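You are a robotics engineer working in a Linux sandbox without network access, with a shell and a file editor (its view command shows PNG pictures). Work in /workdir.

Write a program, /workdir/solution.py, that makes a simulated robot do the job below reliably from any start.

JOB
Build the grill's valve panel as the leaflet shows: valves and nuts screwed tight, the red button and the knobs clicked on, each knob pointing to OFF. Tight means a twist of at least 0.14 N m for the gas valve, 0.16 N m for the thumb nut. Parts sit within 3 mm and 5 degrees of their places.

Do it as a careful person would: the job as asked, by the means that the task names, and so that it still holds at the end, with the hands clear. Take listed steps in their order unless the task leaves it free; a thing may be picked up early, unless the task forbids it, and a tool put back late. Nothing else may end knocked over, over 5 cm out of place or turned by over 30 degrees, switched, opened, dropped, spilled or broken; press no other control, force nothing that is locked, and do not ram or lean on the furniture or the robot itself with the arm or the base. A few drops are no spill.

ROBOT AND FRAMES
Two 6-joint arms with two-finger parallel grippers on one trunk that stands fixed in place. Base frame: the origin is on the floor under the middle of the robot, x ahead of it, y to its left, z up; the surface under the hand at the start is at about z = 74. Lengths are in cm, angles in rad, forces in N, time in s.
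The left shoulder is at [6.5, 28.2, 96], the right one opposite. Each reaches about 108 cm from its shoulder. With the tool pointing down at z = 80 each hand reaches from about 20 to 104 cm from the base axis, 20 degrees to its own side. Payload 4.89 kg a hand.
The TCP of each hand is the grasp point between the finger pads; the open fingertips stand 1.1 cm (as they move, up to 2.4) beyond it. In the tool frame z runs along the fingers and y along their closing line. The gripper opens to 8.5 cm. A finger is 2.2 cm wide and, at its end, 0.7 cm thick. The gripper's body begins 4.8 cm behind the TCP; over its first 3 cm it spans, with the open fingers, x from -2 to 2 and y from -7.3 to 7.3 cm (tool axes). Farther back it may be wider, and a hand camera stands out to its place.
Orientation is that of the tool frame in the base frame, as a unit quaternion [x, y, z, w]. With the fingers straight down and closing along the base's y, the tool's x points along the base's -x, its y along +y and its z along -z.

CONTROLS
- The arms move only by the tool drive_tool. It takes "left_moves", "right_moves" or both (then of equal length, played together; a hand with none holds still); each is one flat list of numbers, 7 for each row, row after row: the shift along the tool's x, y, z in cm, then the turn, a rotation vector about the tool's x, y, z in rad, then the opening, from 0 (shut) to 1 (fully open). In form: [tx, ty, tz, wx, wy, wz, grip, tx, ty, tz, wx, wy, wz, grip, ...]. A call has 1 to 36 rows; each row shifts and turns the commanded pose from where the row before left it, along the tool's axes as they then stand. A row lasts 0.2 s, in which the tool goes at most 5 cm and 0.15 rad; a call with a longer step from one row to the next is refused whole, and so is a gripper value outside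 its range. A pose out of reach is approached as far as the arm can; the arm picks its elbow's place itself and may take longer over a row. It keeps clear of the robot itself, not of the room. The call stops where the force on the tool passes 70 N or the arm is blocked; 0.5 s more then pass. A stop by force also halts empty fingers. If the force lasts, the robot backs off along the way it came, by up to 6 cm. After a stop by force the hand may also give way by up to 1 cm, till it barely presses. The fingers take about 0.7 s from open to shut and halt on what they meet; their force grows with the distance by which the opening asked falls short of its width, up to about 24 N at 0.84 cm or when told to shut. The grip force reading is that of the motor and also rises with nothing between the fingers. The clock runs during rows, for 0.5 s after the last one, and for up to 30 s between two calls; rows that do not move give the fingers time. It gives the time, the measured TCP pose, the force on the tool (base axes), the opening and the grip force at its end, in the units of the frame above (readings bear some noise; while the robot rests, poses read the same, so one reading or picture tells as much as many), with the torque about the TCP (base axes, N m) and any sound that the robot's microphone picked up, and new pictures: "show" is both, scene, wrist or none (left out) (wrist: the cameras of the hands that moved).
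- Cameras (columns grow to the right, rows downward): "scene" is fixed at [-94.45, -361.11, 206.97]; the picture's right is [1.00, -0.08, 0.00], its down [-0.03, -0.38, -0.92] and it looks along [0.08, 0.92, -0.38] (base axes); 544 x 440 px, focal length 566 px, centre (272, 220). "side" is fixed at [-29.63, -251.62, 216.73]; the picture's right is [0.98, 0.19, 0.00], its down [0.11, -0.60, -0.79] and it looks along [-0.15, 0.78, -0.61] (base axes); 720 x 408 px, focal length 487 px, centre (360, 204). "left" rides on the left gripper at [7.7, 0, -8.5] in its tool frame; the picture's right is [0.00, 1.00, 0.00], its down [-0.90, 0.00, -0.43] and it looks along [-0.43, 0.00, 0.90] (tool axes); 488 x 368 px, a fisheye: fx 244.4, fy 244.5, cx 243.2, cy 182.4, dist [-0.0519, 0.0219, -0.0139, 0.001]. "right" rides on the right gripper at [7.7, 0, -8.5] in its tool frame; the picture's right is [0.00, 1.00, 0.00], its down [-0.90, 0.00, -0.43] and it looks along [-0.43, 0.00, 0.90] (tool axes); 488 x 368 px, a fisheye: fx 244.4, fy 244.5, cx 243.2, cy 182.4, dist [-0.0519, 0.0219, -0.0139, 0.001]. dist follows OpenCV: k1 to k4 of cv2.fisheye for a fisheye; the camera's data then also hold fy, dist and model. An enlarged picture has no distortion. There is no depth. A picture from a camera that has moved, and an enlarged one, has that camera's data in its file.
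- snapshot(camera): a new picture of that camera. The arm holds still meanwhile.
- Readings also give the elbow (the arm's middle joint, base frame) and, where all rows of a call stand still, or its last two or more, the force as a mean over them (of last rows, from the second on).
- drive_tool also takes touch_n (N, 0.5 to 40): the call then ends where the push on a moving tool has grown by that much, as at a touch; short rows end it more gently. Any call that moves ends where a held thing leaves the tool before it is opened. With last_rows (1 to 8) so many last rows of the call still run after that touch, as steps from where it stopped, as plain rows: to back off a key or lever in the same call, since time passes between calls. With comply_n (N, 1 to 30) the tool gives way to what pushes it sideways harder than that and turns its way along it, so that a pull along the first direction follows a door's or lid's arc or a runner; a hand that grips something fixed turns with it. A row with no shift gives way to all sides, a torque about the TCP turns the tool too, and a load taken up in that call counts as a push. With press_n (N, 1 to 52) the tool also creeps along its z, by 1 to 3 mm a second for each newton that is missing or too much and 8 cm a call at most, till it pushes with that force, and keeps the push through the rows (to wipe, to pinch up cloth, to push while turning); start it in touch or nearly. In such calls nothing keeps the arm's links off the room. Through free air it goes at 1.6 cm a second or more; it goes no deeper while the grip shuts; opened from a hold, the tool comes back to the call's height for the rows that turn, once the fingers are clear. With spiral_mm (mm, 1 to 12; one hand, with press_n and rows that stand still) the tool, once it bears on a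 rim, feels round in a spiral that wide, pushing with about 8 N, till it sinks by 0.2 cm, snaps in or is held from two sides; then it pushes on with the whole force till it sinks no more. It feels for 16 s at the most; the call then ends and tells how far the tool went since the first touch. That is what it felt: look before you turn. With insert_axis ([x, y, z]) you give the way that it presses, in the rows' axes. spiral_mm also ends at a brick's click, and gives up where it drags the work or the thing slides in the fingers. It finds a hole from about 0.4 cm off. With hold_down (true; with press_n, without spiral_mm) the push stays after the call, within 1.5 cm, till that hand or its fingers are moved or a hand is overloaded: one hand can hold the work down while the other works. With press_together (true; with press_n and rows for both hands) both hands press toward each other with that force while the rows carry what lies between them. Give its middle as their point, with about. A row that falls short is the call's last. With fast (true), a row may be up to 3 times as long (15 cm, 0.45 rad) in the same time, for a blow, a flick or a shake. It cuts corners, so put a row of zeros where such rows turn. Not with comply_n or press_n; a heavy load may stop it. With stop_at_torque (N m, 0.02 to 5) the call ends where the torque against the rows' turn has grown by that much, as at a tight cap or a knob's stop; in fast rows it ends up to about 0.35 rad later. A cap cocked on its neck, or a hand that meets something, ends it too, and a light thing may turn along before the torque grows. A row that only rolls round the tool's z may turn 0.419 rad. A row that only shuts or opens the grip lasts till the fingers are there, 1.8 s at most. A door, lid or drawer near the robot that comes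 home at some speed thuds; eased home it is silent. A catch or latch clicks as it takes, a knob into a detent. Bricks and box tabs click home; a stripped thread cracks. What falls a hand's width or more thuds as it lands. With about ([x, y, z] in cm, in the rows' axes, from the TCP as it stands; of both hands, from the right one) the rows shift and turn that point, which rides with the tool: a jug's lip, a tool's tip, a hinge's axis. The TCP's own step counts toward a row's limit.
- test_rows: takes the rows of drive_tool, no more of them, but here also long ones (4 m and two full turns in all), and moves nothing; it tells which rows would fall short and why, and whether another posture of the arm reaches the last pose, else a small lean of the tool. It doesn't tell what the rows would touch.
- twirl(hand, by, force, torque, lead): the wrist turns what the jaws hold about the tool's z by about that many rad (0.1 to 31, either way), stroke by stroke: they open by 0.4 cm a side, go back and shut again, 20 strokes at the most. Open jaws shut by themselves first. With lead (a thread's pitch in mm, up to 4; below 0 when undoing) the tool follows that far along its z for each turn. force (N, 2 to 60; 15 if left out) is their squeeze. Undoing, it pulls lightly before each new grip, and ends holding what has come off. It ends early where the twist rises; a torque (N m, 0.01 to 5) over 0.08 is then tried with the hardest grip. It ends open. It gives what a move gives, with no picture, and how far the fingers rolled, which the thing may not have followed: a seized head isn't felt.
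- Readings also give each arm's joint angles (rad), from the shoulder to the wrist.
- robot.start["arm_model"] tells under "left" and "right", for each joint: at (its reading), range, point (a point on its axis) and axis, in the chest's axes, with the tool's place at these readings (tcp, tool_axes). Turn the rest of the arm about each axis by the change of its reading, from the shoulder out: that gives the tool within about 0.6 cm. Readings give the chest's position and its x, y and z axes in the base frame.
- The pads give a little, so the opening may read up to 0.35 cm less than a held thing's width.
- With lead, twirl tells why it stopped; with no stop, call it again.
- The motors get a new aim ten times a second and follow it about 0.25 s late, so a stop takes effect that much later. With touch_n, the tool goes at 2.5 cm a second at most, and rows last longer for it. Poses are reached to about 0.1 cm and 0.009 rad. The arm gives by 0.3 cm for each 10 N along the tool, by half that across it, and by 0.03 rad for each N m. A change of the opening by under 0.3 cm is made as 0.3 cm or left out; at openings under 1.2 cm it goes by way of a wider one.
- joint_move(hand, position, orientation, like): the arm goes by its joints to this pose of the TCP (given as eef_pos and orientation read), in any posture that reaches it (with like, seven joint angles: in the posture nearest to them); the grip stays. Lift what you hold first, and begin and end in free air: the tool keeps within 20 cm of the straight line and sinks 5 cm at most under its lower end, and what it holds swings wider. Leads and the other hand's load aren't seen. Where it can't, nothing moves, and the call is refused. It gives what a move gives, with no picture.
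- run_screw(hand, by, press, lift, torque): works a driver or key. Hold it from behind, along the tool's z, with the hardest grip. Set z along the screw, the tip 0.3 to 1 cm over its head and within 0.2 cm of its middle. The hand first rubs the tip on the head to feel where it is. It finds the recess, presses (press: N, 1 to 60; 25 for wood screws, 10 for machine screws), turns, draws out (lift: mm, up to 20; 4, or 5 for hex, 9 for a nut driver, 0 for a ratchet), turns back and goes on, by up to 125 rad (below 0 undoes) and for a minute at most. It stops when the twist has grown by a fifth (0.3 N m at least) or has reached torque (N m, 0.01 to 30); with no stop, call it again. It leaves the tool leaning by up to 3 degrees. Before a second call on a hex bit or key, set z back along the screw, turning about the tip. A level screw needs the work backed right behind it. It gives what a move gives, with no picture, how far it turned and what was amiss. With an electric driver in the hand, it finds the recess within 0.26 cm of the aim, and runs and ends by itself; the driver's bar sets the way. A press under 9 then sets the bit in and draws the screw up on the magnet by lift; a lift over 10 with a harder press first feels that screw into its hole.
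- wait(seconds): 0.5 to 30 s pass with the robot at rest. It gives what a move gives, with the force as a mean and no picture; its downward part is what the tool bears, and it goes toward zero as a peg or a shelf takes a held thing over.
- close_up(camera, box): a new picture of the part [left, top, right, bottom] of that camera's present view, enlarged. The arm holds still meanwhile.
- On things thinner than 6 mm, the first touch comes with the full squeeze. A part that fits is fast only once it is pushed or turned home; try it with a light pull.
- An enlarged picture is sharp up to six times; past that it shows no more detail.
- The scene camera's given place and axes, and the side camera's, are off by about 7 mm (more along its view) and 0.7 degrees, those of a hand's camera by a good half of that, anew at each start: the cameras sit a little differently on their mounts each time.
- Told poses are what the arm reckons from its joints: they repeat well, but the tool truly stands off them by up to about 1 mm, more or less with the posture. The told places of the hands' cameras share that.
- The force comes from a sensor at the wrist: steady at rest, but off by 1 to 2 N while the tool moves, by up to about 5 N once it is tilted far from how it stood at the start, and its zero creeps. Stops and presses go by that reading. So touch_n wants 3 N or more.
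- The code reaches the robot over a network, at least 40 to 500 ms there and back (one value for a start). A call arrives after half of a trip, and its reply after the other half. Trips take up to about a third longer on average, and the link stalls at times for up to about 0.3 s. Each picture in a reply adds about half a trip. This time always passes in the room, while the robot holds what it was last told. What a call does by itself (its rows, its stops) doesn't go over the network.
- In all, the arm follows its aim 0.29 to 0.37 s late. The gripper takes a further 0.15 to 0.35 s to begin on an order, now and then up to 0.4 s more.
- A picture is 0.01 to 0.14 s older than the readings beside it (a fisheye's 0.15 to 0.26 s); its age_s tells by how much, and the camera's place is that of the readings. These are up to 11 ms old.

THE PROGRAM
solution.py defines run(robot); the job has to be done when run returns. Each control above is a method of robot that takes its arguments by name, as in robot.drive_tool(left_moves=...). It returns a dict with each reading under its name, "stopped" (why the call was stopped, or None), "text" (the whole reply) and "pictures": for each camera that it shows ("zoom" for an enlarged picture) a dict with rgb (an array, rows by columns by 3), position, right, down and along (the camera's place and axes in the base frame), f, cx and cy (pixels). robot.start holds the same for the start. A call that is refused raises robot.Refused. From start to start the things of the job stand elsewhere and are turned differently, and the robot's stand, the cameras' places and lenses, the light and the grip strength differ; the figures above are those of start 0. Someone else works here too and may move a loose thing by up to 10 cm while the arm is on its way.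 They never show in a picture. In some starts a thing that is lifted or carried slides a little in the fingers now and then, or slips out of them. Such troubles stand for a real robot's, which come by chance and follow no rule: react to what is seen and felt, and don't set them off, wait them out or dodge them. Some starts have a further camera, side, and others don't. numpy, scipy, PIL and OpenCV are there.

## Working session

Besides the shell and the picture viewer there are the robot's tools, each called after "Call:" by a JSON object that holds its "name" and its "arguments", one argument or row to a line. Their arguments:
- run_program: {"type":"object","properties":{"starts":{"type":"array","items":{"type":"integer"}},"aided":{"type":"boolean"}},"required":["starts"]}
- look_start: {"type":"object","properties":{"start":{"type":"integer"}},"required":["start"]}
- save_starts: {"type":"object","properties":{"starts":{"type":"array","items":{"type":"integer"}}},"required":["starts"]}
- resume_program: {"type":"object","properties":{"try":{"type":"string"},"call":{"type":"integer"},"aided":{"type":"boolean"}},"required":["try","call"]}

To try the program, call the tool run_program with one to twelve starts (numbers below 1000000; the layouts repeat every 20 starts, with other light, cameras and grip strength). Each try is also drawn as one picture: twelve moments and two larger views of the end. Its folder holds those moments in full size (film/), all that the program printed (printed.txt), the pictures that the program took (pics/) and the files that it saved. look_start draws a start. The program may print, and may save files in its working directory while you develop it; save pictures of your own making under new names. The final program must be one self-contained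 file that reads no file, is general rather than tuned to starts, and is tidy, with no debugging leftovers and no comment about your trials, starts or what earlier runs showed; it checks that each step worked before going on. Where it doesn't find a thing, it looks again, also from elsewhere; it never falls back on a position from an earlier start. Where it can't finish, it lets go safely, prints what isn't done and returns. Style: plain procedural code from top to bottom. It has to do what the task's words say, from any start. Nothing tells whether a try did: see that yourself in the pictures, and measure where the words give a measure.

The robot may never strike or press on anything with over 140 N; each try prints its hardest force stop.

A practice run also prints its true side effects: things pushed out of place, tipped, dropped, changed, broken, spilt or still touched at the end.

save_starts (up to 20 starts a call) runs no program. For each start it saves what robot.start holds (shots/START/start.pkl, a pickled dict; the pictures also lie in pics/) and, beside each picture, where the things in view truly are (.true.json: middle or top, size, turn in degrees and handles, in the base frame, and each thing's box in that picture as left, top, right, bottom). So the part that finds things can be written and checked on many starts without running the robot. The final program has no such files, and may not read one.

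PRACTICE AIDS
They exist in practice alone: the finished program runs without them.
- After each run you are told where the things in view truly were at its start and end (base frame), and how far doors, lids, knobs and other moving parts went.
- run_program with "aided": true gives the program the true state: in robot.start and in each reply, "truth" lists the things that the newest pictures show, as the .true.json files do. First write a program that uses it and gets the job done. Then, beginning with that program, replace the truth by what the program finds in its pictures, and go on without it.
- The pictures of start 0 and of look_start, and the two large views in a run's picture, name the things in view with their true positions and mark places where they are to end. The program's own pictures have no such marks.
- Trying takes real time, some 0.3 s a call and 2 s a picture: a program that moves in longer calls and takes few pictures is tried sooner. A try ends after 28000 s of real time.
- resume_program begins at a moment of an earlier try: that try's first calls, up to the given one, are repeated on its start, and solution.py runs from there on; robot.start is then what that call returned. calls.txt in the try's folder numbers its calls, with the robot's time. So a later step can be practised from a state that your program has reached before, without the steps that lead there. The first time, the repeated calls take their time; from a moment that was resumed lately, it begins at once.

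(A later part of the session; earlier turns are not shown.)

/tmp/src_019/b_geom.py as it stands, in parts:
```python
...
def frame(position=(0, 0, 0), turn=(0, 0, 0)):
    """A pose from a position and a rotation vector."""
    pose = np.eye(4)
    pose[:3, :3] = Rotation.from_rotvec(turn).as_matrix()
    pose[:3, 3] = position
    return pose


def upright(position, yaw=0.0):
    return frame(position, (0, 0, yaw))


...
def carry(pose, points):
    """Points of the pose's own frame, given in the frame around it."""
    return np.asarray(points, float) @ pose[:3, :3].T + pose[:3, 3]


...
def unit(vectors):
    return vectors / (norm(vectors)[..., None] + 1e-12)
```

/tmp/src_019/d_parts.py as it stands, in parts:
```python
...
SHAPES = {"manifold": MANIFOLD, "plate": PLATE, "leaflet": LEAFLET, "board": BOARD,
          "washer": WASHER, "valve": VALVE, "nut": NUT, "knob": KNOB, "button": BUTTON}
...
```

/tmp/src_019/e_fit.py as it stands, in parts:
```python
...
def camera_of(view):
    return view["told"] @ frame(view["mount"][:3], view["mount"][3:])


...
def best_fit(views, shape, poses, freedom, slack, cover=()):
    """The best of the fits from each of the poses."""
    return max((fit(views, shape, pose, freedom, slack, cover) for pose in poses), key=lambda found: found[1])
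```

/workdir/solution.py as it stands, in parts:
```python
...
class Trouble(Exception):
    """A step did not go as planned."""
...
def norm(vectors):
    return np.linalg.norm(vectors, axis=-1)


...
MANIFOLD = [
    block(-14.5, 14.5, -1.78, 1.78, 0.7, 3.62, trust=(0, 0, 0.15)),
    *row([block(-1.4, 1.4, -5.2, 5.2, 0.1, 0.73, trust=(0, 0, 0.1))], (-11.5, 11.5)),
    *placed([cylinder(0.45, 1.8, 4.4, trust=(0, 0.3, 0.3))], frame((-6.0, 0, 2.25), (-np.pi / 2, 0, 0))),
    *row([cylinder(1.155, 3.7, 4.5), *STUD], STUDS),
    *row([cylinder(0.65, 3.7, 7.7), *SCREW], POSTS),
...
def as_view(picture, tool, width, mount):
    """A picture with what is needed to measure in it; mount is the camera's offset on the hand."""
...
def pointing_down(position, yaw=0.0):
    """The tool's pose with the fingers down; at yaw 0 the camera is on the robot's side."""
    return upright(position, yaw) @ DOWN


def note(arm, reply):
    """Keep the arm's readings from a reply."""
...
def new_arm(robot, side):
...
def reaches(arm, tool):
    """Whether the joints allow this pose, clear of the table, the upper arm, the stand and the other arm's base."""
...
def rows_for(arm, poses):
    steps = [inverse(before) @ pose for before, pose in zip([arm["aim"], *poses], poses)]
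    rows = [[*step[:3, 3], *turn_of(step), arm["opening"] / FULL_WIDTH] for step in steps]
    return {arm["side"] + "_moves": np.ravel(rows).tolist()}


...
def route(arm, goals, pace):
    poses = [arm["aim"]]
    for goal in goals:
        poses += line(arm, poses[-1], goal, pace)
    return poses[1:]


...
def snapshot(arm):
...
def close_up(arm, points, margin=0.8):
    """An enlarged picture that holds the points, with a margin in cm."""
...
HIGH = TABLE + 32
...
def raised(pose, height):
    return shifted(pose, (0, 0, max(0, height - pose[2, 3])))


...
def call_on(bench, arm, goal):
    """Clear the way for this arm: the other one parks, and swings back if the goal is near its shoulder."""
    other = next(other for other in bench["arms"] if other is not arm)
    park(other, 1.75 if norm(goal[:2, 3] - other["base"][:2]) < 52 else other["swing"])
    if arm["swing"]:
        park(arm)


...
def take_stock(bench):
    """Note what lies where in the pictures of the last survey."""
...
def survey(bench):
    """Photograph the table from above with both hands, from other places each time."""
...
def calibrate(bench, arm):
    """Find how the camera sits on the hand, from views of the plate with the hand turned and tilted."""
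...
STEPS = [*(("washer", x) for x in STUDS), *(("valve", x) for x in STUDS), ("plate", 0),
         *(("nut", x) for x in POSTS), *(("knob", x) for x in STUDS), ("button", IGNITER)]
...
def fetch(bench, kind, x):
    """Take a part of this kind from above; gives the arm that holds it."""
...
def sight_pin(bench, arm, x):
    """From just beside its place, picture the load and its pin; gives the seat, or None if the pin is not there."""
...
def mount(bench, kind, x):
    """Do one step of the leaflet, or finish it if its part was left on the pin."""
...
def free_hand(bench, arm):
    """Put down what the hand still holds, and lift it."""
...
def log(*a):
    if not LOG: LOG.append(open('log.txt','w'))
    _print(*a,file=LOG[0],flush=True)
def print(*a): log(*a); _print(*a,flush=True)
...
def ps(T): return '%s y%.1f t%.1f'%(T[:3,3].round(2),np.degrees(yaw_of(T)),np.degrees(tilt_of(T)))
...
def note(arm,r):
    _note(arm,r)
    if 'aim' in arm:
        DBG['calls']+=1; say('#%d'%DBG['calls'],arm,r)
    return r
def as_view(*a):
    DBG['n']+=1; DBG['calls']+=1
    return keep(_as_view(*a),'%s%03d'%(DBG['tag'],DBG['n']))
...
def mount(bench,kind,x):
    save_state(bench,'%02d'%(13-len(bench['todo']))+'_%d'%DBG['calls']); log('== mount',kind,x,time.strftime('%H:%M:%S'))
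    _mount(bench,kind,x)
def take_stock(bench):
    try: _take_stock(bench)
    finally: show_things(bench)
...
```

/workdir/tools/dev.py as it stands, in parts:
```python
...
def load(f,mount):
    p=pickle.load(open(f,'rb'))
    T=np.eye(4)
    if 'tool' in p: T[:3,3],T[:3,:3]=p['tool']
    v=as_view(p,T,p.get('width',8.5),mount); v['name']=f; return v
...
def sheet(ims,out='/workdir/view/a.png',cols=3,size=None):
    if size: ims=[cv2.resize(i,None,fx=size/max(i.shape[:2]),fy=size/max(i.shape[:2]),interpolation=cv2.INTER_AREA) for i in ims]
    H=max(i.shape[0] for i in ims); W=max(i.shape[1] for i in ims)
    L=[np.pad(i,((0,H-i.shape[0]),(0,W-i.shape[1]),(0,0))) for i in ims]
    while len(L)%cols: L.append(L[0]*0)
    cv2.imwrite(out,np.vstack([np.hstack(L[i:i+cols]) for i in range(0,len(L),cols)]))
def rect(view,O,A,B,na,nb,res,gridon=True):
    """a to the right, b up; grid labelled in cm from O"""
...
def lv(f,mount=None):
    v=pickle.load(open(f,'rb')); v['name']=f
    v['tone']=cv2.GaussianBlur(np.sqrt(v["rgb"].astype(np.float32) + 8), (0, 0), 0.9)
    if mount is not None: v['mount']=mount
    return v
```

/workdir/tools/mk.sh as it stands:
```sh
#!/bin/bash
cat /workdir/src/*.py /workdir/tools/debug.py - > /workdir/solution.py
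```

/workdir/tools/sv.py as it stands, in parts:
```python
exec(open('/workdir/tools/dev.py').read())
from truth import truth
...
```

```bash
cd /workdir && cat > tools/slip.py <<'E'

# ---- development only: let go of the load in mid-carry ----
SLIP={'p':0.0,'rng':None}
_travel=travel
def travel(bench,arm,goal):
    if not arm['load'] or SLIP['rng'] is None or SLIP['rng'].random()>SLIP['p']*(SLIP.get(arm['load']['kind'],1)): return _travel(bench,arm,goal)
    global move
    real=move
    def cut(a,*goals,**k):
        if a is not arm: return real(a,*goals,**k)
        if len(goals)<2 or goals[-1] is not goal: return real(a,*goals,**k)
        poses=(route(a,goals,4.0)+[goal]*4)[-36:] if len(route(a,goals,4.0))<32 else None
        if poses is None: return real(a,*goals,**k)
        n=int(SLIP['rng'].integers(0,len(poses)-3)); rows=rows_for(a,poses[:n+4]); key=a['side']+'_moves'
        r=np.reshape(rows[key],(-1,7)); r[n:,6]=min(1,(a['width']+1.2)/8.5)
        note(a,a['robot'].drive_tool(**{key:r.ravel().tolist()})); a['aim']=a['tool']; a['opening']=a['width']
        lost,a['load']=a['load'],None
        log('>> dropped',lost['kind'],'row',n,'of',len(poses),ps(poses[min(n+2,len(poses)-1)]@a['hold']))
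        raise Trouble('dropped the '+lost['kind'])
    move=cut
    try: _travel(bench,arm,goal)
    finally: move=real
E
(cat tools/slip.py; cat <<'E'
TR={}
_keep=keep
def run(robot):
    arms = [new_arm(robot, side) for side in ("left", "right")]
    bench={"arms": arms, "todo": list(STEPS), "assembly": MANIFOLD, "things": [], "spots": [], "surveys": 0,"on_pin": None, "failures": 0}
    seed=int(robot.start['left_eef_pos'][0]*100); rng=np.random.default_rng(seed)
    snap=robot.snapshot
    def look(name):
        truth=[]
        bench['views']=[]; 
        for arm in arms:
            for x, y in ((63, 36), (63, 10), (41, 10), (41, 36)):
                spot = pointing_down((x, y * arm["outward"], HIGH)); call_on(bench, arm, spot); move(arm, raised(arm["aim"], HIGH), spot, rest=2)
                r=robot.snapshot(camera=arm['side']); v=as_view(r['pictures'][arm['side']],arm['tool'],arm['width'],arm['mount']); bench['views'].append(v)
                t=r['truth']; t=t['things'] if isinstance(t,dict) else t
                for th in t:
                    if not any(o['name']==th['name'] and norm(np.subtract(o['centre'],th['centre']))<0.3 for o in truth): truth.append(th)
        pickle.dump(dict(views=[v['name'] for v in bench['views']],truth=truth,todo=bench['todo'],assembly=bench['assembly']),open(name+'.survey','wb'))
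        for t in truth:
            if t['name'] in NAMES: log('>> truth',name,t['name'],t['centre'],t['yaw'],t['tilt'],t['foot_top_z'])
        return truth
    NAMES={'control knob':'knob','gas valve':'valve','sealing washer':'washer','spark button':'button','thumb nut':'nut','fascia plate':'plate'}
    survey(bench)
    for arm in arms[::-1]: calibrate(bench,arm)
    take_stock(bench)
    late=STARTS_LATE(robot)
    if late:
        while bench['todo'][0][0]!='nut' and bench['failures']<5:
            try: mount(bench,*bench['todo'][0]); bench['todo']=bench['todo'][1:]
            except Trouble as e:
                log('trouble',e); bench['failures']+=1
                for arm in arms: free_hand(bench,arm)
                survey(bench)
    SLIP['rng']=rng
    for rnd in range(3 if late else 2):
        for kind,x in bench['todo']:
            if kind=='plate' or (not late and kind=='knob' and x>-5): continue
            try:
                SLIP['p']=0; arm=fetch(bench,kind,x); thing=arm['load']; SLIP['p']=1
                try: sight_pin(bench,arm,x)
                finally: bench['things']=[t for t in bench['things'] if t is not thing]
            except (Trouble,robot.Refused) as e: log('trouble',e)
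            SLIP['p']=0
            try:
                for arm in arms: free_hand(bench,arm)
            except Trouble as e: log('trouble',e)
        truth=look('s%d'%rnd)
        try: take_stock(bench)
        except Trouble as e: log(e); return
        zooms=[]
        for t in truth:
            k=NAMES.get(t['name'])
            if k in [s[0] for s in bench['todo']] and k!='plate' and t['centre'][2]>70 and (t['foot_top_z'][0]>74.1 or (t['tilt']>3 and k!='valve')):
                c=np.array(t['centre']); arm=arms[int(c[1]<0)]
                tool=pointing_down(c+(0,0,9),0)
                if not reaches(arm,tool): arm=arms[int(c[1]>=0)]
                try:
                    arm['opening']=6; travel(bench,arm,tool); v=close_up(arm,c+np.array([[-2.5,-2.5,0],[2.5,2.5,0]]),1.0); zooms.append((v['name'],t))
                except Trouble as e: log(e)
        pickle.dump(zooms,open('s%d.zooms'%rnd,'wb'))
def STARTS_LATE(robot): return round(robot.start['left_eef_pos'][0],1) not in EARLY
E
python3 - <<'E'
import re
v=[]
for l in open('/workdir/view/truth.txt'):
    m=re.match(r'== (\d+) \[([\d.]+)',l)
    if m and int(m[1]) in (0,4,7,13): v.append(round(float(m[2]),1))
print('EARLY=',v)
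E
) | tools/mk.sh; tail -2 solution.py; grep -E "^== (0|4|7|13|1|9|12|14) " view/truth.txt | cut -c1-40; python3 -c "import solution"
```

```text
def STARTS_LATE(robot): return round(robot.start['left_eef_pos'][0],1) not in EARLY
EARLY= [57.0, 62.4, 62.9, 60.8]
== 0 [56.98, 30.42, 103.91] [61.71, -24.
== 1 [65.31, 22.85, 102.4] [64.6, -29.53
== 4 [62.39, 16.67, 102.71] [49.77, -25.
== 7 [62.88, 30.02, 103.68] [52.98, -18.
== 9 [68.14, 23.5, 102.74] [63.89, -41.6
== 12 [49.32, 37.55, 108.51] [53.07, -18
== 13 [60.81, 30.54, 109.94] [60.15, -20
== 14 [62.49, 21.03, 99.99] [64.06, -33.
```

Call:
{"name": "run_program", "arguments": {
  "starts": [0,4,7,13,1,9,12,14],
  "aided": true
}}

```text
start 0: the program ran to its end; ended at 987 s after 373 calls; force stops 0; side effects: none; picture: runs/020_start0/film.png
truly, at the start (base frame, cm): gas manifold middle [52.8, -5.6, 78.7], turned 99.0 degrees; sealing washer middle [48.2, 15.2, 76.2], turned -82.0 degrees; sealing washer middle [54.0, 16.0, 76.2], turned -82.0 degrees; sealing washer middle [59.7, 16.7, 76.2], turned -82.0 degrees; fascia plate middle [39.2, -5.2, 74.8], turned -87.0 degrees; gas valve middle [49.5, 25.0, 75.3], turned 99.0 degrees; gas valve middle [45.6, 32.5, 75.3], turned 3.0 degrees; gas valve middle [37.4, 20.7, 75.3], turned 151.0 degrees; thumb nut middle [62.5, -25.5, 74.7], turned 86.0 degrees; thumb nut middle [31.8, -6.3, 74.7], turned -76.0 degrees; control knob middle [57.3, -28.1, 75.2], turned -22.0 degrees; control knob middle [49.8, -27.2, 75.2], turned -180.0 degrees; control knob middle [39.4, -27.0, 75.2], turned 1.0 degrees; spark button middle [70.3, -37.0, 74.9], turned -9.0 degrees; leaflet middle [79.2, -5.2, 87.3], turned -85.0 degrees; peg board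 middle [54.0, 16.0, 75.3], turned -82.0 degrees
truly, at the end (base frame, cm): gas manifold middle [52.8, -5.6, 78.7], turned 99.0 degrees; sealing washer middle [48.7, 14.5, 76.0], turned -84.0 degrees; sealing washer middle [63.4, -17.4, 74.2], turned -175.0 degrees; sealing washer middle [52.7, 11.3, 74.2], turned 26.0 degrees; fascia plate middle [39.2, -5.2, 74.8], turned -87.0 degrees; gas valve middle [61.9, 7.9, 76.4], turned -29.0 degrees; gas valve middle [53.0, -5.3, 80.2], turned -11.0 degrees; gas valve middle [59.5, -7.7, 75.3], turned 71.0 degrees; thumb nut middle [55.9, -5.0, 74.7], turned 67.0 degrees; thumb nut middle [69.7, -20.4, 74.7], turned -108.0 degrees; control knob middle [47.1, -6.5, 75.6], turned 53.0 degrees; control knob middle [49.8, -27.2, 75.2], turned -180.0 degrees; control knob middle [45.5, -21.2, 75.6], turned -56.0 degrees; spark button middle [62.3, -6.7, 74.9], turned 37.0 degrees; leaflet middle [79.2, -5.2, 87.3], turned -85.0 degrees; peg board middle [54.0, 16.0, 75.3], turned -82.0 degrees

start 4: the program ran to its end; ended at 656 s after 298 calls; force stops 0; side effects: none; picture: runs/020_start4/film.png
truly, at the start (base frame, cm): gas manifold middle [52.3, -4.1, 78.7], turned -79.0 degrees; sealing washer middle [40.7, 16.5, 76.2], turned -90.0 degrees; sealing washer middle [46.5, 16.5, 76.2], turned -90.0 degrees; sealing washer middle [52.3, 16.5, 76.2], turned -90.0 degrees; fascia plate middle [32.9, 3.0, 74.8], turned -92.0 degrees; gas valve middle [56.7, 24.3, 75.3], turned 63.0 degrees; gas valve middle [46.0, 23.4, 75.3], turned 74.0 degrees; gas valve middle [61.0, 33.9, 75.3], turned -50.0 degrees; thumb nut middle [37.6, -30.7, 74.7], turned 116.0 degrees; thumb nut middle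 [41.2, -14.7, 74.7], turned 31.0 degrees; control knob middle [32.1, -18.5, 75.2], turned 39.0 degrees; control knob middle [50.9, -27.1, 75.2], turned -109.0 degrees; control knob middle [67.4, -32.5, 75.2], turned -113.0 degrees; spark button middle [32.8, -36.9, 74.9], turned -144.0 degrees; leaflet middle [74.0, 3.1, 87.3], turned -83.0 degrees; peg board middle [46.5, 16.5, 75.3], turned -90.0 degrees
truly, at the end (base frame, cm): gas manifold middle [52.3, -4.1, 78.7], turned -79.0 degrees; sealing washer middle [44.6, 10.2, 74.2], turned -29.0 degrees; sealing washer middle [55.3, -2.1, 74.2], turned -119.0 degrees; sealing washer middle [53.9, 2.6, 77.5], turned -164.0 degrees; fascia plate middle [32.9, 3.0, 74.8], turned -92.0 degrees; gas valve middle [55.2, 26.5, 76.4], turned -90.0 degrees; gas valve middle [45.3, 29.3, 75.3], turned 54.0 degrees; gas valve middle [61.4, 30.1, 75.3], turned 0.0 degrees; thumb nut middle [62.4, -22.1, 75.2], turned -103.0 degrees; thumb nut middle [44.6, -16.2, 74.7], turned -106.0 degrees; control knob middle [29.1, -21.0, 75.2], turned -121.0 degrees; control knob middle [50.9, -27.1, 75.2], turned -109.0 degrees; control knob middle [65.4, -27.9, 75.2], turned -111.0 degrees; spark button middle [61.9, -2.6, 74.9], turned -169.0 degrees; leaflet middle [74.0, 3.1, 87.3], turned -83.0 degrees; peg board middle [46.5, 16.5, 75.3], turned -90.0 degrees

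start 7: the program ran to its end; ended at 768 s after 340 calls; force stops 0; side effects: none; picture: runs/020_start7/film.png
truly, at the start (base frame, cm): gas manifold middle [48.0, -1.2, 78.7], turned -86.0 degrees; sealing washer middle [40.9, 19.3, 76.2], turned -88.0 degrees; sealing washer middle [46.7, 19.5, 76.2], turned -88.0 degrees; sealing washer middle [52.5, 19.7, 76.2], turned -88.0 degrees; fascia plate middle [25.2, 7.3, 74.8], turned -94.0 degrees; gas valve middle [52.8, 40.2, 75.3], turned 53.0 degrees; gas valve middle [43.1, 33.9, 75.3], turned 138.0 degrees; gas valve middle [49.4, 48.7, 75.3], turned -92.0 degrees; thumb nut middle [27.3, -24.5, 74.7], turned -46.0 degrees; thumb nut middle [59.0, -27.8, 74.7], turned -140.0 degrees; control knob middle [35.1, -4.8, 75.2], turned 35.0 degrees; control knob middle [35.3, -12.8, 75.2], turned -133.0 degrees; control knob middle [51.6, -23.7, 75.2], turned 67.0 degrees; spark button middle [44.4, -21.0, 74.9], turned -56.0 degrees; peg board middle [46.7, 19.5, 75.3], turned -88.0 degrees; leaflet middle [70.1, -2.1, 87.3], turned -81.0 degrees
truly, at the end (base frame, cm): gas manifold middle [48.0, -1.2, 78.7], turned -86.0 degrees; sealing washer middle [47.8, -0.8, 78.4], turned -109.0 degrees; sealing washer middle [51.2, 0.8, 74.2], turned -120.0 degrees; sealing washer middle [51.2, 15.9, 74.2], turned -81.0 degrees; fascia plate middle [25.2, 7.3, 74.8], turned -94.0 degrees; gas valve middle [52.1, 23.7, 76.4], turned -116.0 degrees; gas valve middle [48.6, 21.9, 77.4], turned -88.0 degrees; gas valve middle [52.8, 3.7, 75.3], turned -172.0 degrees; thumb nut middle [35.8, 6.4, 75.2], turned -87.0 degrees; thumb nut middle [56.2, -26.8, 74.7], turned -169.0 degrees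; control knob middle [31.0, -6.5, 75.2], turned 175.0 degrees; control knob middle [39.9, -5.6, 75.2], turned -113.0 degrees; control knob middle [51.6, -23.7, 75.2], turned 67.0 degrees; spark button middle [58.1, -14.8, 74.9], turned 1.0 degrees; leaflet middle [70.1, -2.1, 87.3], turned -81.0 degrees; wire trivet middle [50.0, 64.3, 75.5], turned -90.0 degrees

start 13: the program ran to its end; ended at 675 s after 325 calls; force stops 0; side effects: none; picture: runs/020_start13/film.png
truly, at the start (base frame, cm): gas manifold middle [58.1, -1.8, 78.7], turned -90.0 degrees; sealing washer middle [54.0, 21.4, 76.2], turned -80.0 degrees; sealing washer middle [59.7, 22.4, 76.2], turned -80.0 degrees; sealing washer middle [65.4, 23.5, 76.2], turned -80.0 degrees; fascia plate middle [41.1, 3.1, 74.8], turned -94.0 degrees; gas valve middle [50.1, 35.6, 75.3], turned -59.0 degrees; gas valve middle [60.0, 31.1, 75.3], turned -109.0 degrees; gas valve middle [41.8, 33.2, 75.3], turned -91.0 degrees; thumb nut middle [39.7, -18.1, 74.7], turned -8.0 degrees; thumb nut middle [50.8, -29.8, 74.7], turned -1.0 degrees; control knob middle [68.7, -6.6, 75.2], turned 116.0 degrees; control knob middle [42.2, -28.8, 75.2], turned -163.0 degrees; control knob middle [46.1, -18.2, 75.2], turned 59.0 degrees; spark button middle [52.6, -25.0, 74.9], turned 28.0 degrees; peg board middle [59.7, 22.4, 75.3], turned -80.0 degrees; leaflet middle [84.6, 2.0, 87.3], turned -88.0 degrees
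truly, at the end (base frame, cm): gas manifold middle [58.1, -1.8, 78.7], turned -90.0 degrees; sealing washer middle [55.8, 15.1, 74.2], turned 96.0 degrees; sealing washer middle [59.3, 17.8, 74.2], turned -36.0 degrees; sealing washer middle [61.0, 4.7, 74.2], turned 57.0 degrees; fascia plate middle [41.1, 3.1, 74.8], turned -94.0 degrees; gas valve middle [52.4, 29.6, 76.4], turned -62.0 degrees; gas valve middle [68.6, 11.3, 75.3], turned 78.0 degrees; gas valve middle [56.5, 4.8, 80.2], turned -86.0 degrees; thumb nut middle [54.7, 4.5, 74.7], turned -28.0 degrees; thumb nut middle [59.2, 4.3, 78.5], turned 74.0 degrees; control knob middle [68.7, -6.6, 75.2], turned 116.0 degrees; control knob middle [47.1, -17.9, 75.2], turned -144.0 degrees; control knob middle [54.0, 0.4, 75.2], turned -127.0 degrees; spark button middle [56.1, -17.9, 74.9], turned 59.0 degrees; peg board middle [59.7, 22.4, 75.3], turned -80.0 degrees; leaflet middle [84.6, 2.0, 87.3], turned -88.0 degrees

start 1: the program ran to its end; ended at 1326 s after 476 calls; force stops 0; side effects: none; picture: runs/020_start1/film.png
truly, at the start (base frame, cm): gas manifold middle [55.4, -1.7, 78.7], turned 98.0 degrees; sealing washer middle [51.5, 21.5, 76.2], turned -102.0 degrees; sealing washer middle [57.2, 20.3, 76.2], turned -102.0 degrees; sealing washer middle [62.9, 19.1, 76.2], turned -102.0 degrees; fascia plate middle [37.1, 13.0, 74.8], turned -93.0 degrees; gas valve middle [49.2, 39.6, 75.3], turned 32.0 degrees; gas valve middle [37.5, 34.7, 75.3], turned 11.0 degrees; gas valve middle [58.2, 40.1, 75.3], turned -16.0 degrees; thumb nut middle [35.9, -19.7, 74.7], turned 111.0 degrees; thumb nut middle [41.4, -27.5, 74.7], turned 60.0 degrees; control knob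 middle [64.4, -20.8, 75.2], turned 159.0 degrees; control knob middle [56.6, -31.1, 75.2], turned 87.0 degrees; control knob middle [75.4, -23.0, 75.2], turned -176.0 degrees; spark button middle [39.3, -14.0, 74.9], turned -40.0 degrees; leaflet middle [80.1, 10.5, 87.3], turned -89.0 degrees; peg board middle [57.2, 20.3, 75.3], turned -102.0 degrees
truly, at the end (base frame, cm): gas manifold middle [55.3, -1.7, 78.7], turned 94.0 degrees; fascia plate middle [55.3, -1.8, 81.2], turned 94.0 degrees; gas valve middle [56.0, -10.5, 81.4], turned 8.0 degrees; gas valve middle [55.5, -4.1, 81.4], turned -87.0 degrees; gas valve middle [55.0, 2.3, 81.4], turned -53.0 degrees; thumb nut middle [52.7, -12.6, 75.7], turned -147.0 degrees; thumb nut middle [60.4, -16.6, 74.7], turned -98.0 degrees; control knob middle [66.1, -22.8, 75.6], turned -112.0 degrees; control knob middle [58.4, -19.5, 75.6], turned -117.0 degrees; control knob middle [63.1, -12.0, 75.7], turned 124.0 degrees; spark button middle [68.2, 7.0, 74.9], turned -8.0 degrees; leaflet middle [80.1, 10.5, 87.3], turned -89.0 degrees; peg board middle [57.2, 20.3, 75.3], turned -102.0 degrees

start 9: the program ran to its end; ended at 1232 s after 443 calls; force stops 0; side effects: vp knob2 on the floor; picture: runs/020_start9/film.png
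truly, at the start (base frame, cm): gas manifold middle [50.4, -11.3, 78.7], turned 106.0 degrees; sealing washer middle [43.7, 14.1, 76.2], turned -115.0 degrees; sealing washer middle [49.0, 11.6, 76.2], turned -115.0 degrees; sealing washer middle [54.2, 9.1, 76.2], turned -115.0 degrees; fascia plate middle [30.9, 2.2, 74.8], turned -83.0 degrees; gas valve middle [60.3, 22.1, 75.3], turned -133.0 degrees; gas valve middle [44.5, 32.1, 75.3], turned 111.0 degrees; gas valve middle [55.0, 31.5, 75.3], turned -50.0 degrees; thumb nut middle [34.5, -38.8, 74.7], turned -76.0 degrees; thumb nut middle [65.0, -30.2, 74.7], turned 52.0 degrees; control knob middle [50.6, -34.5, 75.2], turned 72.0 degrees; control knob middle [53.5, -42.1, 75.2], turned 5.0 degrees; control knob middle [34.8, -20.9, 75.2], turned -173.0 degrees; spark button middle [57.6, -32.6, 74.9], turned -127.0 degrees; leaflet middle [75.8, -5.2, 87.3], turned -87.0 degrees; peg board middle [49.0, 11.6, 75.3], turned -115.0 degrees
truly, at the end (base frame, cm): gas manifold middle [50.3, -11.2, 78.7], turned 104.0 degrees; fascia plate middle [50.3, -11.2, 81.2], turned 105.0 degrees; gas valve middle [50.9, -13.5, 81.4], turned 78.0 degrees; gas valve middle [52.5, -19.7, 81.4], turned -104.0 degrees; gas valve middle [49.3, -7.3, 81.4], turned -101.0 degrees; thumb nut middle [39.1, -38.5, 75.2], turned 152.0 degrees; thumb nut middle [48.0, 2.3, 83.0], turned 66.0 degrees; control knob middle [51.1, -22.6, 83.3], turned 73.0 degrees; control knob middle [56.4, -35.7, 75.6], turned 146.0 degrees; control knob middle [-41.2, -73.7, 1.2], turned 100.0 degrees; spark button middle [49.9, -4.8, 83.0], turned -168.0 degrees; peg board middle [49.0, 11.6, 75.3], turned -115.0 degrees; leaflet middle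 [75.8, -5.2, 87.3], turned -87.0 degrees; wire trivet middle [55.0, 49.3, 75.5], turned -90.0 degrees; blueberry dish middle [36.0, 49.8, 76.6], turned -90.0 degrees; dough round middle [38.0, 72.9, 75.8], turned 25.0 degrees

start 12: the program ran to its end; ended at 1410 s after 450 calls; force stops 0; side effects: none; picture: runs/020_start12/film.png
truly, at the start (base frame, cm): gas manifold middle [63.0, 10.0, 78.7], turned -90.0 degrees; sealing washer middle [46.3, 28.7, 76.2], turned -90.0 degrees; sealing washer middle [52.1, 28.8, 76.2], turned -90.0 degrees; sealing washer middle [57.9, 28.8, 76.2], turned -90.0 degrees; fascia plate middle [46.3, 8.3, 74.8], turned -86.0 degrees; gas valve middle [57.8, 42.2, 75.3], turned -179.0 degrees; gas valve middle [67.4, 41.0, 75.3], turned 89.0 degrees; gas valve middle [49.3, 36.5, 75.3], turned -145.0 degrees; thumb nut middle [50.0, -10.5, 74.7], turned -89.0 degrees; thumb nut middle [60.8, -7.8, 74.7], turned 105.0 degrees; control knob middle [73.2, -12.8, 75.2], turned 68.0 degrees; control knob middle [72.7, 5.2, 75.2], turned -52.0 degrees; control knob middle [75.9, -20.6, 75.2], turned 145.0 degrees; spark button middle [53.3, 6.2, 74.9], turned 83.0 degrees; peg board middle [52.1, 28.8, 75.3], turned -90.0 degrees
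truly, at the end (base frame, cm): gas manifold middle [62.8, 10.0, 78.7], turned -91.0 degrees; fascia plate middle [62.8, 10.1, 81.2], turned -91.0 degrees; gas valve middle [63.0, 18.8, 81.4], turned 61.0 degrees; gas valve middle [62.8, 12.4, 81.4], turned 91.0 degrees; gas valve middle [62.7, 6.0, 81.4], turned 1.0 degrees; thumb nut middle [76.4, 15.0, 75.2], turned 111.0 degrees; thumb nut middle [60.8, -7.8, 74.7], turned 105.0 degrees; control knob middle [62.2, 16.4, 83.3], turned -95.0 degrees; control knob middle [67.6, 12.8, 75.2], turned -80.0 degrees; control knob middle [72.3, 16.2, 75.6], turned 79.0 degrees; spark button middle [41.4, 3.9, 74.9], turned 102.0 degrees; peg board middle [52.1, 28.8, 75.3], turned -90.0 degrees

start 14: the program ran to its end; ended at 1369 s after 483 calls; force stops 0; side effects: none; picture: runs/020_start14/film.png
truly, at the start (base frame, cm): gas manifold middle [57.7, -10.8, 78.7], turned -84.0 degrees; sealing washer middle [42.7, 11.0, 76.2], turned -90.0 degrees; sealing washer middle [48.5, 11.1, 76.2], turned -90.0 degrees; sealing washer middle [54.3, 11.1, 76.2], turned -90.0 degrees; fascia plate middle [41.0, -8.7, 74.8], turned -95.0 degrees; gas valve middle [61.2, 18.5, 75.3], turned -104.0 degrees; gas valve middle [59.6, 32.8, 75.3], turned -90.0 degrees; gas valve middle [41.1, 21.0, 75.3], turned 46.0 degrees; thumb nut middle [49.4, -36.6, 74.7], turned -146.0 degrees; thumb nut middle [65.9, -33.5, 74.7], turned 76.0 degrees; control knob middle [45.0, -41.5, 75.2], turned -179.0 degrees; control knob middle [59.4, -39.2, 75.2], turned 55.0 degrees; control knob middle [37.2, -28.6, 75.2], turned 24.0 degrees; spark button middle [53.1, -41.7, 74.9], turned -68.0 degrees; peg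 board middle [48.5, 11.1, 75.3], turned -90.0 degrees; leaflet middle [80.6, -6.0, 87.3], turned -92.0 degrees
truly, at the end (base frame, cm): gas manifold middle [57.4, -10.8, 78.7], turned -90.0 degrees; fascia plate middle [57.4, -10.8, 81.2], turned -90.0 degrees; gas valve middle [57.5, -2.0, 81.4], turned -149.0 degrees; gas valve middle [57.4, -8.4, 81.4], turned -148.0 degrees; gas valve middle [57.4, -14.8, 81.4], turned 3.0 degrees; thumb nut middle [56.6, -4.0, 82.8], turned 172.0 degrees; thumb nut middle [59.7, 2.7, 82.8], turned -81.0 degrees; control knob middle [56.6, -11.1, 83.7], turned 146.0 degrees; control knob middle [64.8, -9.6, 75.2], turned -90.0 degrees; control knob middle [62.1, -13.0, 75.2], turned 29.0 degrees; spark button middle [52.8, -41.8, 74.9], turned -30.0 degrees; wire trivet middle [60.0, 49.3, 75.5], turned -90.0 degrees; blueberry dish middle [41.0, 49.8, 76.6], turned -90.0 degrees; dough round middle [43.0, 72.9, 75.8], turned 25.0 degrees; dough round middle [35.6, 72.9, 75.8], turned -44.0 degrees; dough round middle [43.0, 80.5, 75.8], turned 2.0 degrees
```

```bash
cd /workdir && cat > /tmp/t.py <<'E'
exec(open('/workdir/tools/dev.py').read())
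import collections
ims=[];seen=set()
C=collections.Counter()
for f in sorted(glob.glob('/workdir/runs/020_*/s?.zooms')):
    d=f.rsplit('/',1)[0]
    for n,t in pickle.load(open(f,'rb')):
        key=(d,t['name'],tuple(np.round(t['centre'])))
        if key in seen or (t['name']=='sealing washer' and abs(t['centre'][2]-76.2)<0.05 and t['tilt']==0): continue
        seen.add(key)
        im=cv2.resize(cv2.imread('%s/%s.png'%(d,n))[::-1,::-1],(195,195),interpolation=cv2.INTER_AREA)
        cv2.putText(im,'%s %s t%d z%.1f'%(d.split('start')[1],n,t['tilt'],t['foot_top_z'][0]),(2,12),0,0.42,(0,255,255),1,cv2.LINE_AA); ims.append((t['name'],im))
ims.sort(key=lambda x:x[0]); print(len(ims)); sheet([i for _,i in ims],cols=8)
E
python3 /tmp/t.py; grep -h ">> dropped" runs/020_*/log.txt | awk '{print $3}' | sort | uniq -c; grep -h "^trouble" runs/020_*/log.txt | grep -v dropped | sort | uniq -c
```

```text
49
     13 button
     27 knob
     25 nut
     13 valve
     12 washer
      1 trouble no button is to be seen
      1 trouble no valve is to be seen
      3 trouble no washer is to be seen
      4 trouble the button is not where it should be
      1 trouble the fingers did not get the nut
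      3 trouble the fingers did not get the valve
      2 trouble the fingers met something on their way to the button
     16 trouble the knob is not where it should be
     14 trouble the nut is not where it should be
      7 trouble the valve is not where it should be
      9 trouble the washer is not where it should be
```

View /workdir/view/a.png

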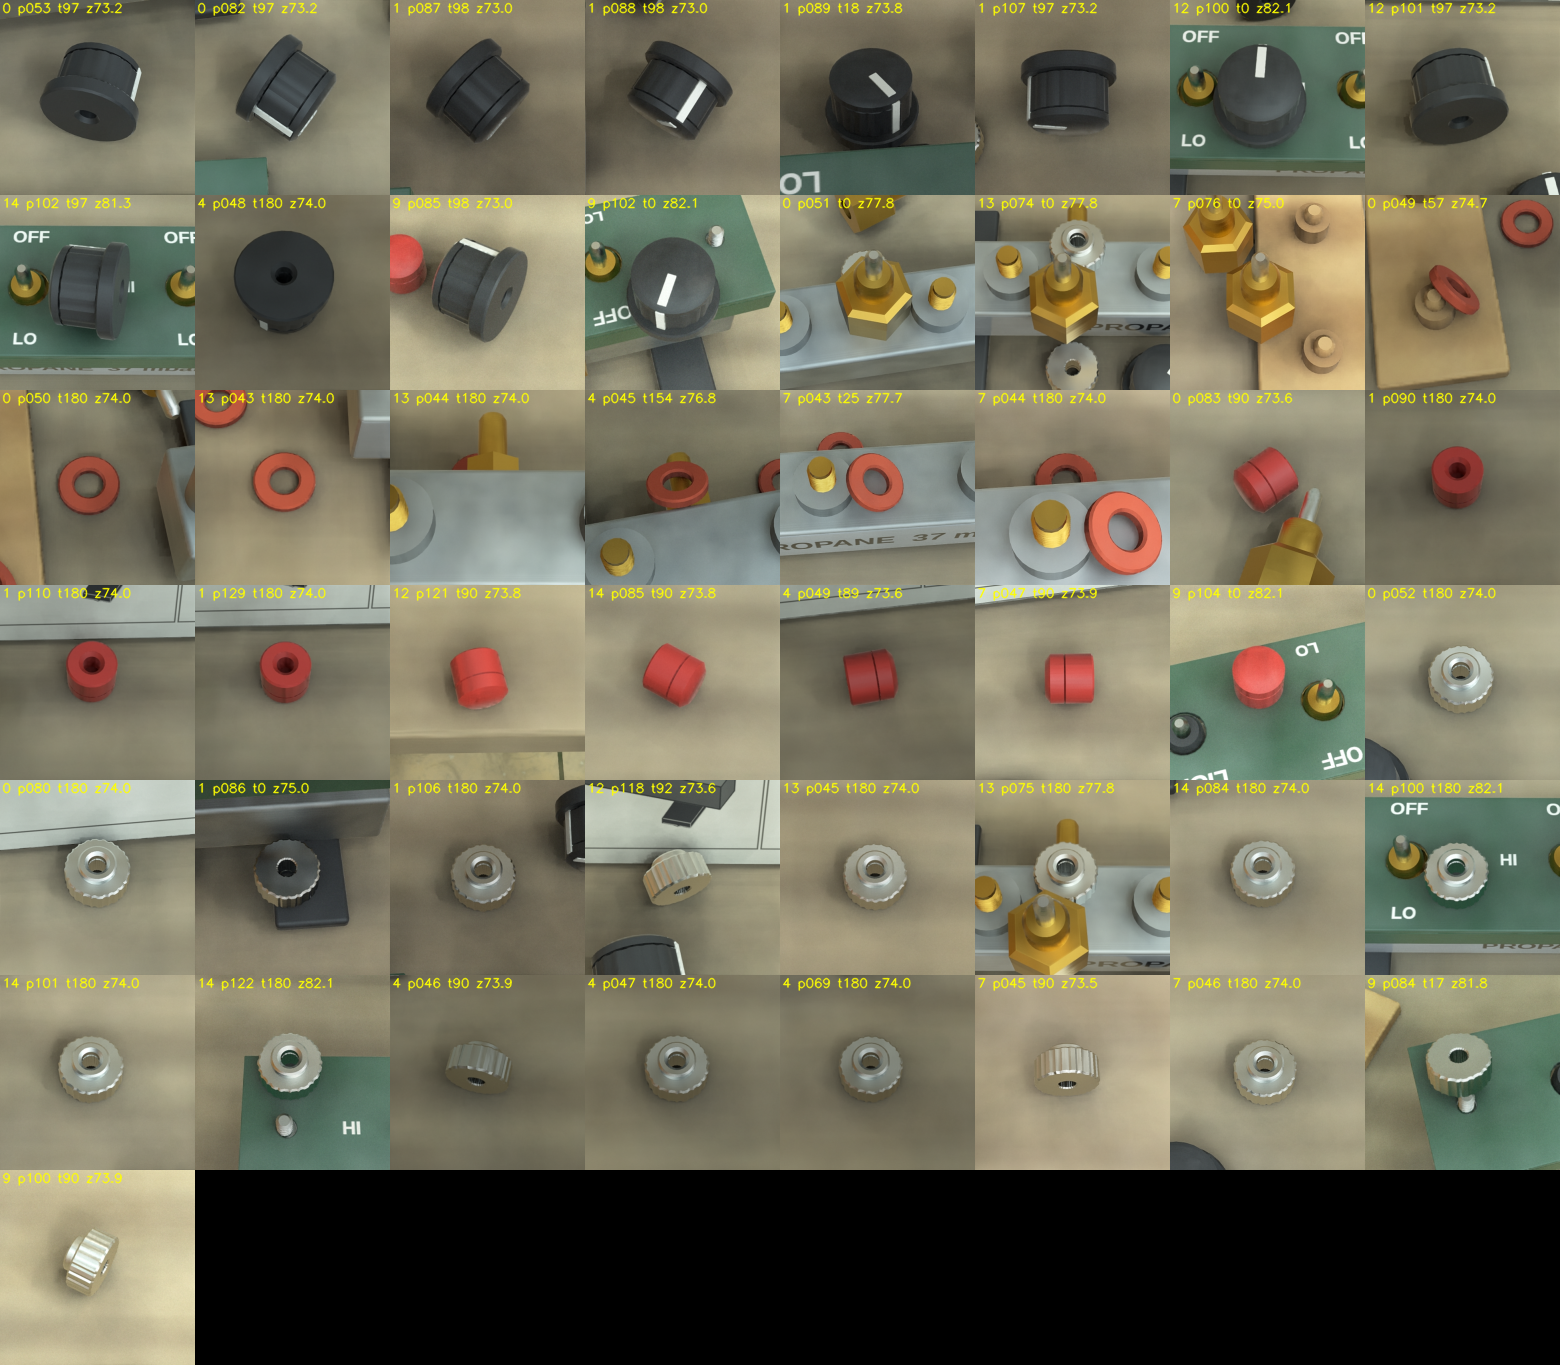

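```bash
cd /workdir && cat > /tmp/t.py <<'E'
exec(open('/workdir/tools/dev.py').read())
Z={}
for f in sorted(glob.glob('/workdir/runs/020_*/s?.zooms')):
    d=f.rsplit('/',1)[0]
    for n,t in pickle.load(open(f,'rb')): Z[(d.split('start')[1],n)]=(d+'/'+n+'.pkl',t)
ims=[]
for key,kind,H in((('7','p047'),'button',1.8),(('4','p049'),'button',1.8),(('1','p107'),'knob',2.4),(('1','p087'),'knob',2.4),(('7','p045'),'nut',1.4),(('1','p090'),'button',1.8),(('4','p048'),'knob',2.4),(('13','p045'),'nut',1.4)):
    f,t=Z[key]; v=lv(f); S=SHAPES[kind][:2] if kind=='knob' else SHAPES[kind]
    c=np.array(t['centre']); tl=np.radians(t['tilt'])
    P=[upright(c,y)@frame(turn=(0,tl,0))@frame((0,0,-H/2)) for y in np.arange(16)*np.pi/8]
    if tl<3: P=[p for p in P if abs(np.sin(np.arctan2(p[1,2],p[0,2])-np.radians(t['yaw'])))<2]
    pose,m=best_fit([v],S,P,(.3,.3,.03,0,0,.2),0.3); print(key,t['yaw'],t['tilt'],np.degrees(np.arctan2(pose[1,2],pose[0,2])).round(),round(m,2),carry(pose,(0,0,H/2))-c)
    a=pose[:3,2]; eye=camera_of(v)[:3,3]
    if tl<3:
        B=unit(np.cross(a,eye-c)); im=rect(v,pose[:3,3]+a*1.0,a,B,400,400,95)
    else: im=rect(v,pose[:3,3],pose[:3,0],pose[:3,1],400,400,95)
    ims.append(cv2.convertScaleAbs(im,alpha=1.5))
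sheet(ims,cols=4)
E
python3 /tmp/t.py
```

```text
('7', 'p047') 1.0 90 -90.0 0.74 [-0.109 -0.283 -0.005]
('4', 'p049') -169.0 89 101.0 0.74 [-0.04   0.278 -0.006]
('1', 'p107') -112.0 97 179.0 0.72 [-0.222 -0.028 -0.016]
('1', 'p087') 143.0 98 -133.0 0.68 [-0.132 -0.069 -0.004]
('7', 'p045') -87.0 90 -177.0 0.68 [0.008 0.011 0.003]
('1', 'p090') -90.0 180 -21.0 0.81 [ 0.048 -0.043 -0.014]
('4', 'p048') -121.0 180 -47.0 0.73 [ 0.012  0.064 -0.046]
('13', 'p045') 85.0 180 135.0 0.62 [-0.109 -0.148 -0.006]
```

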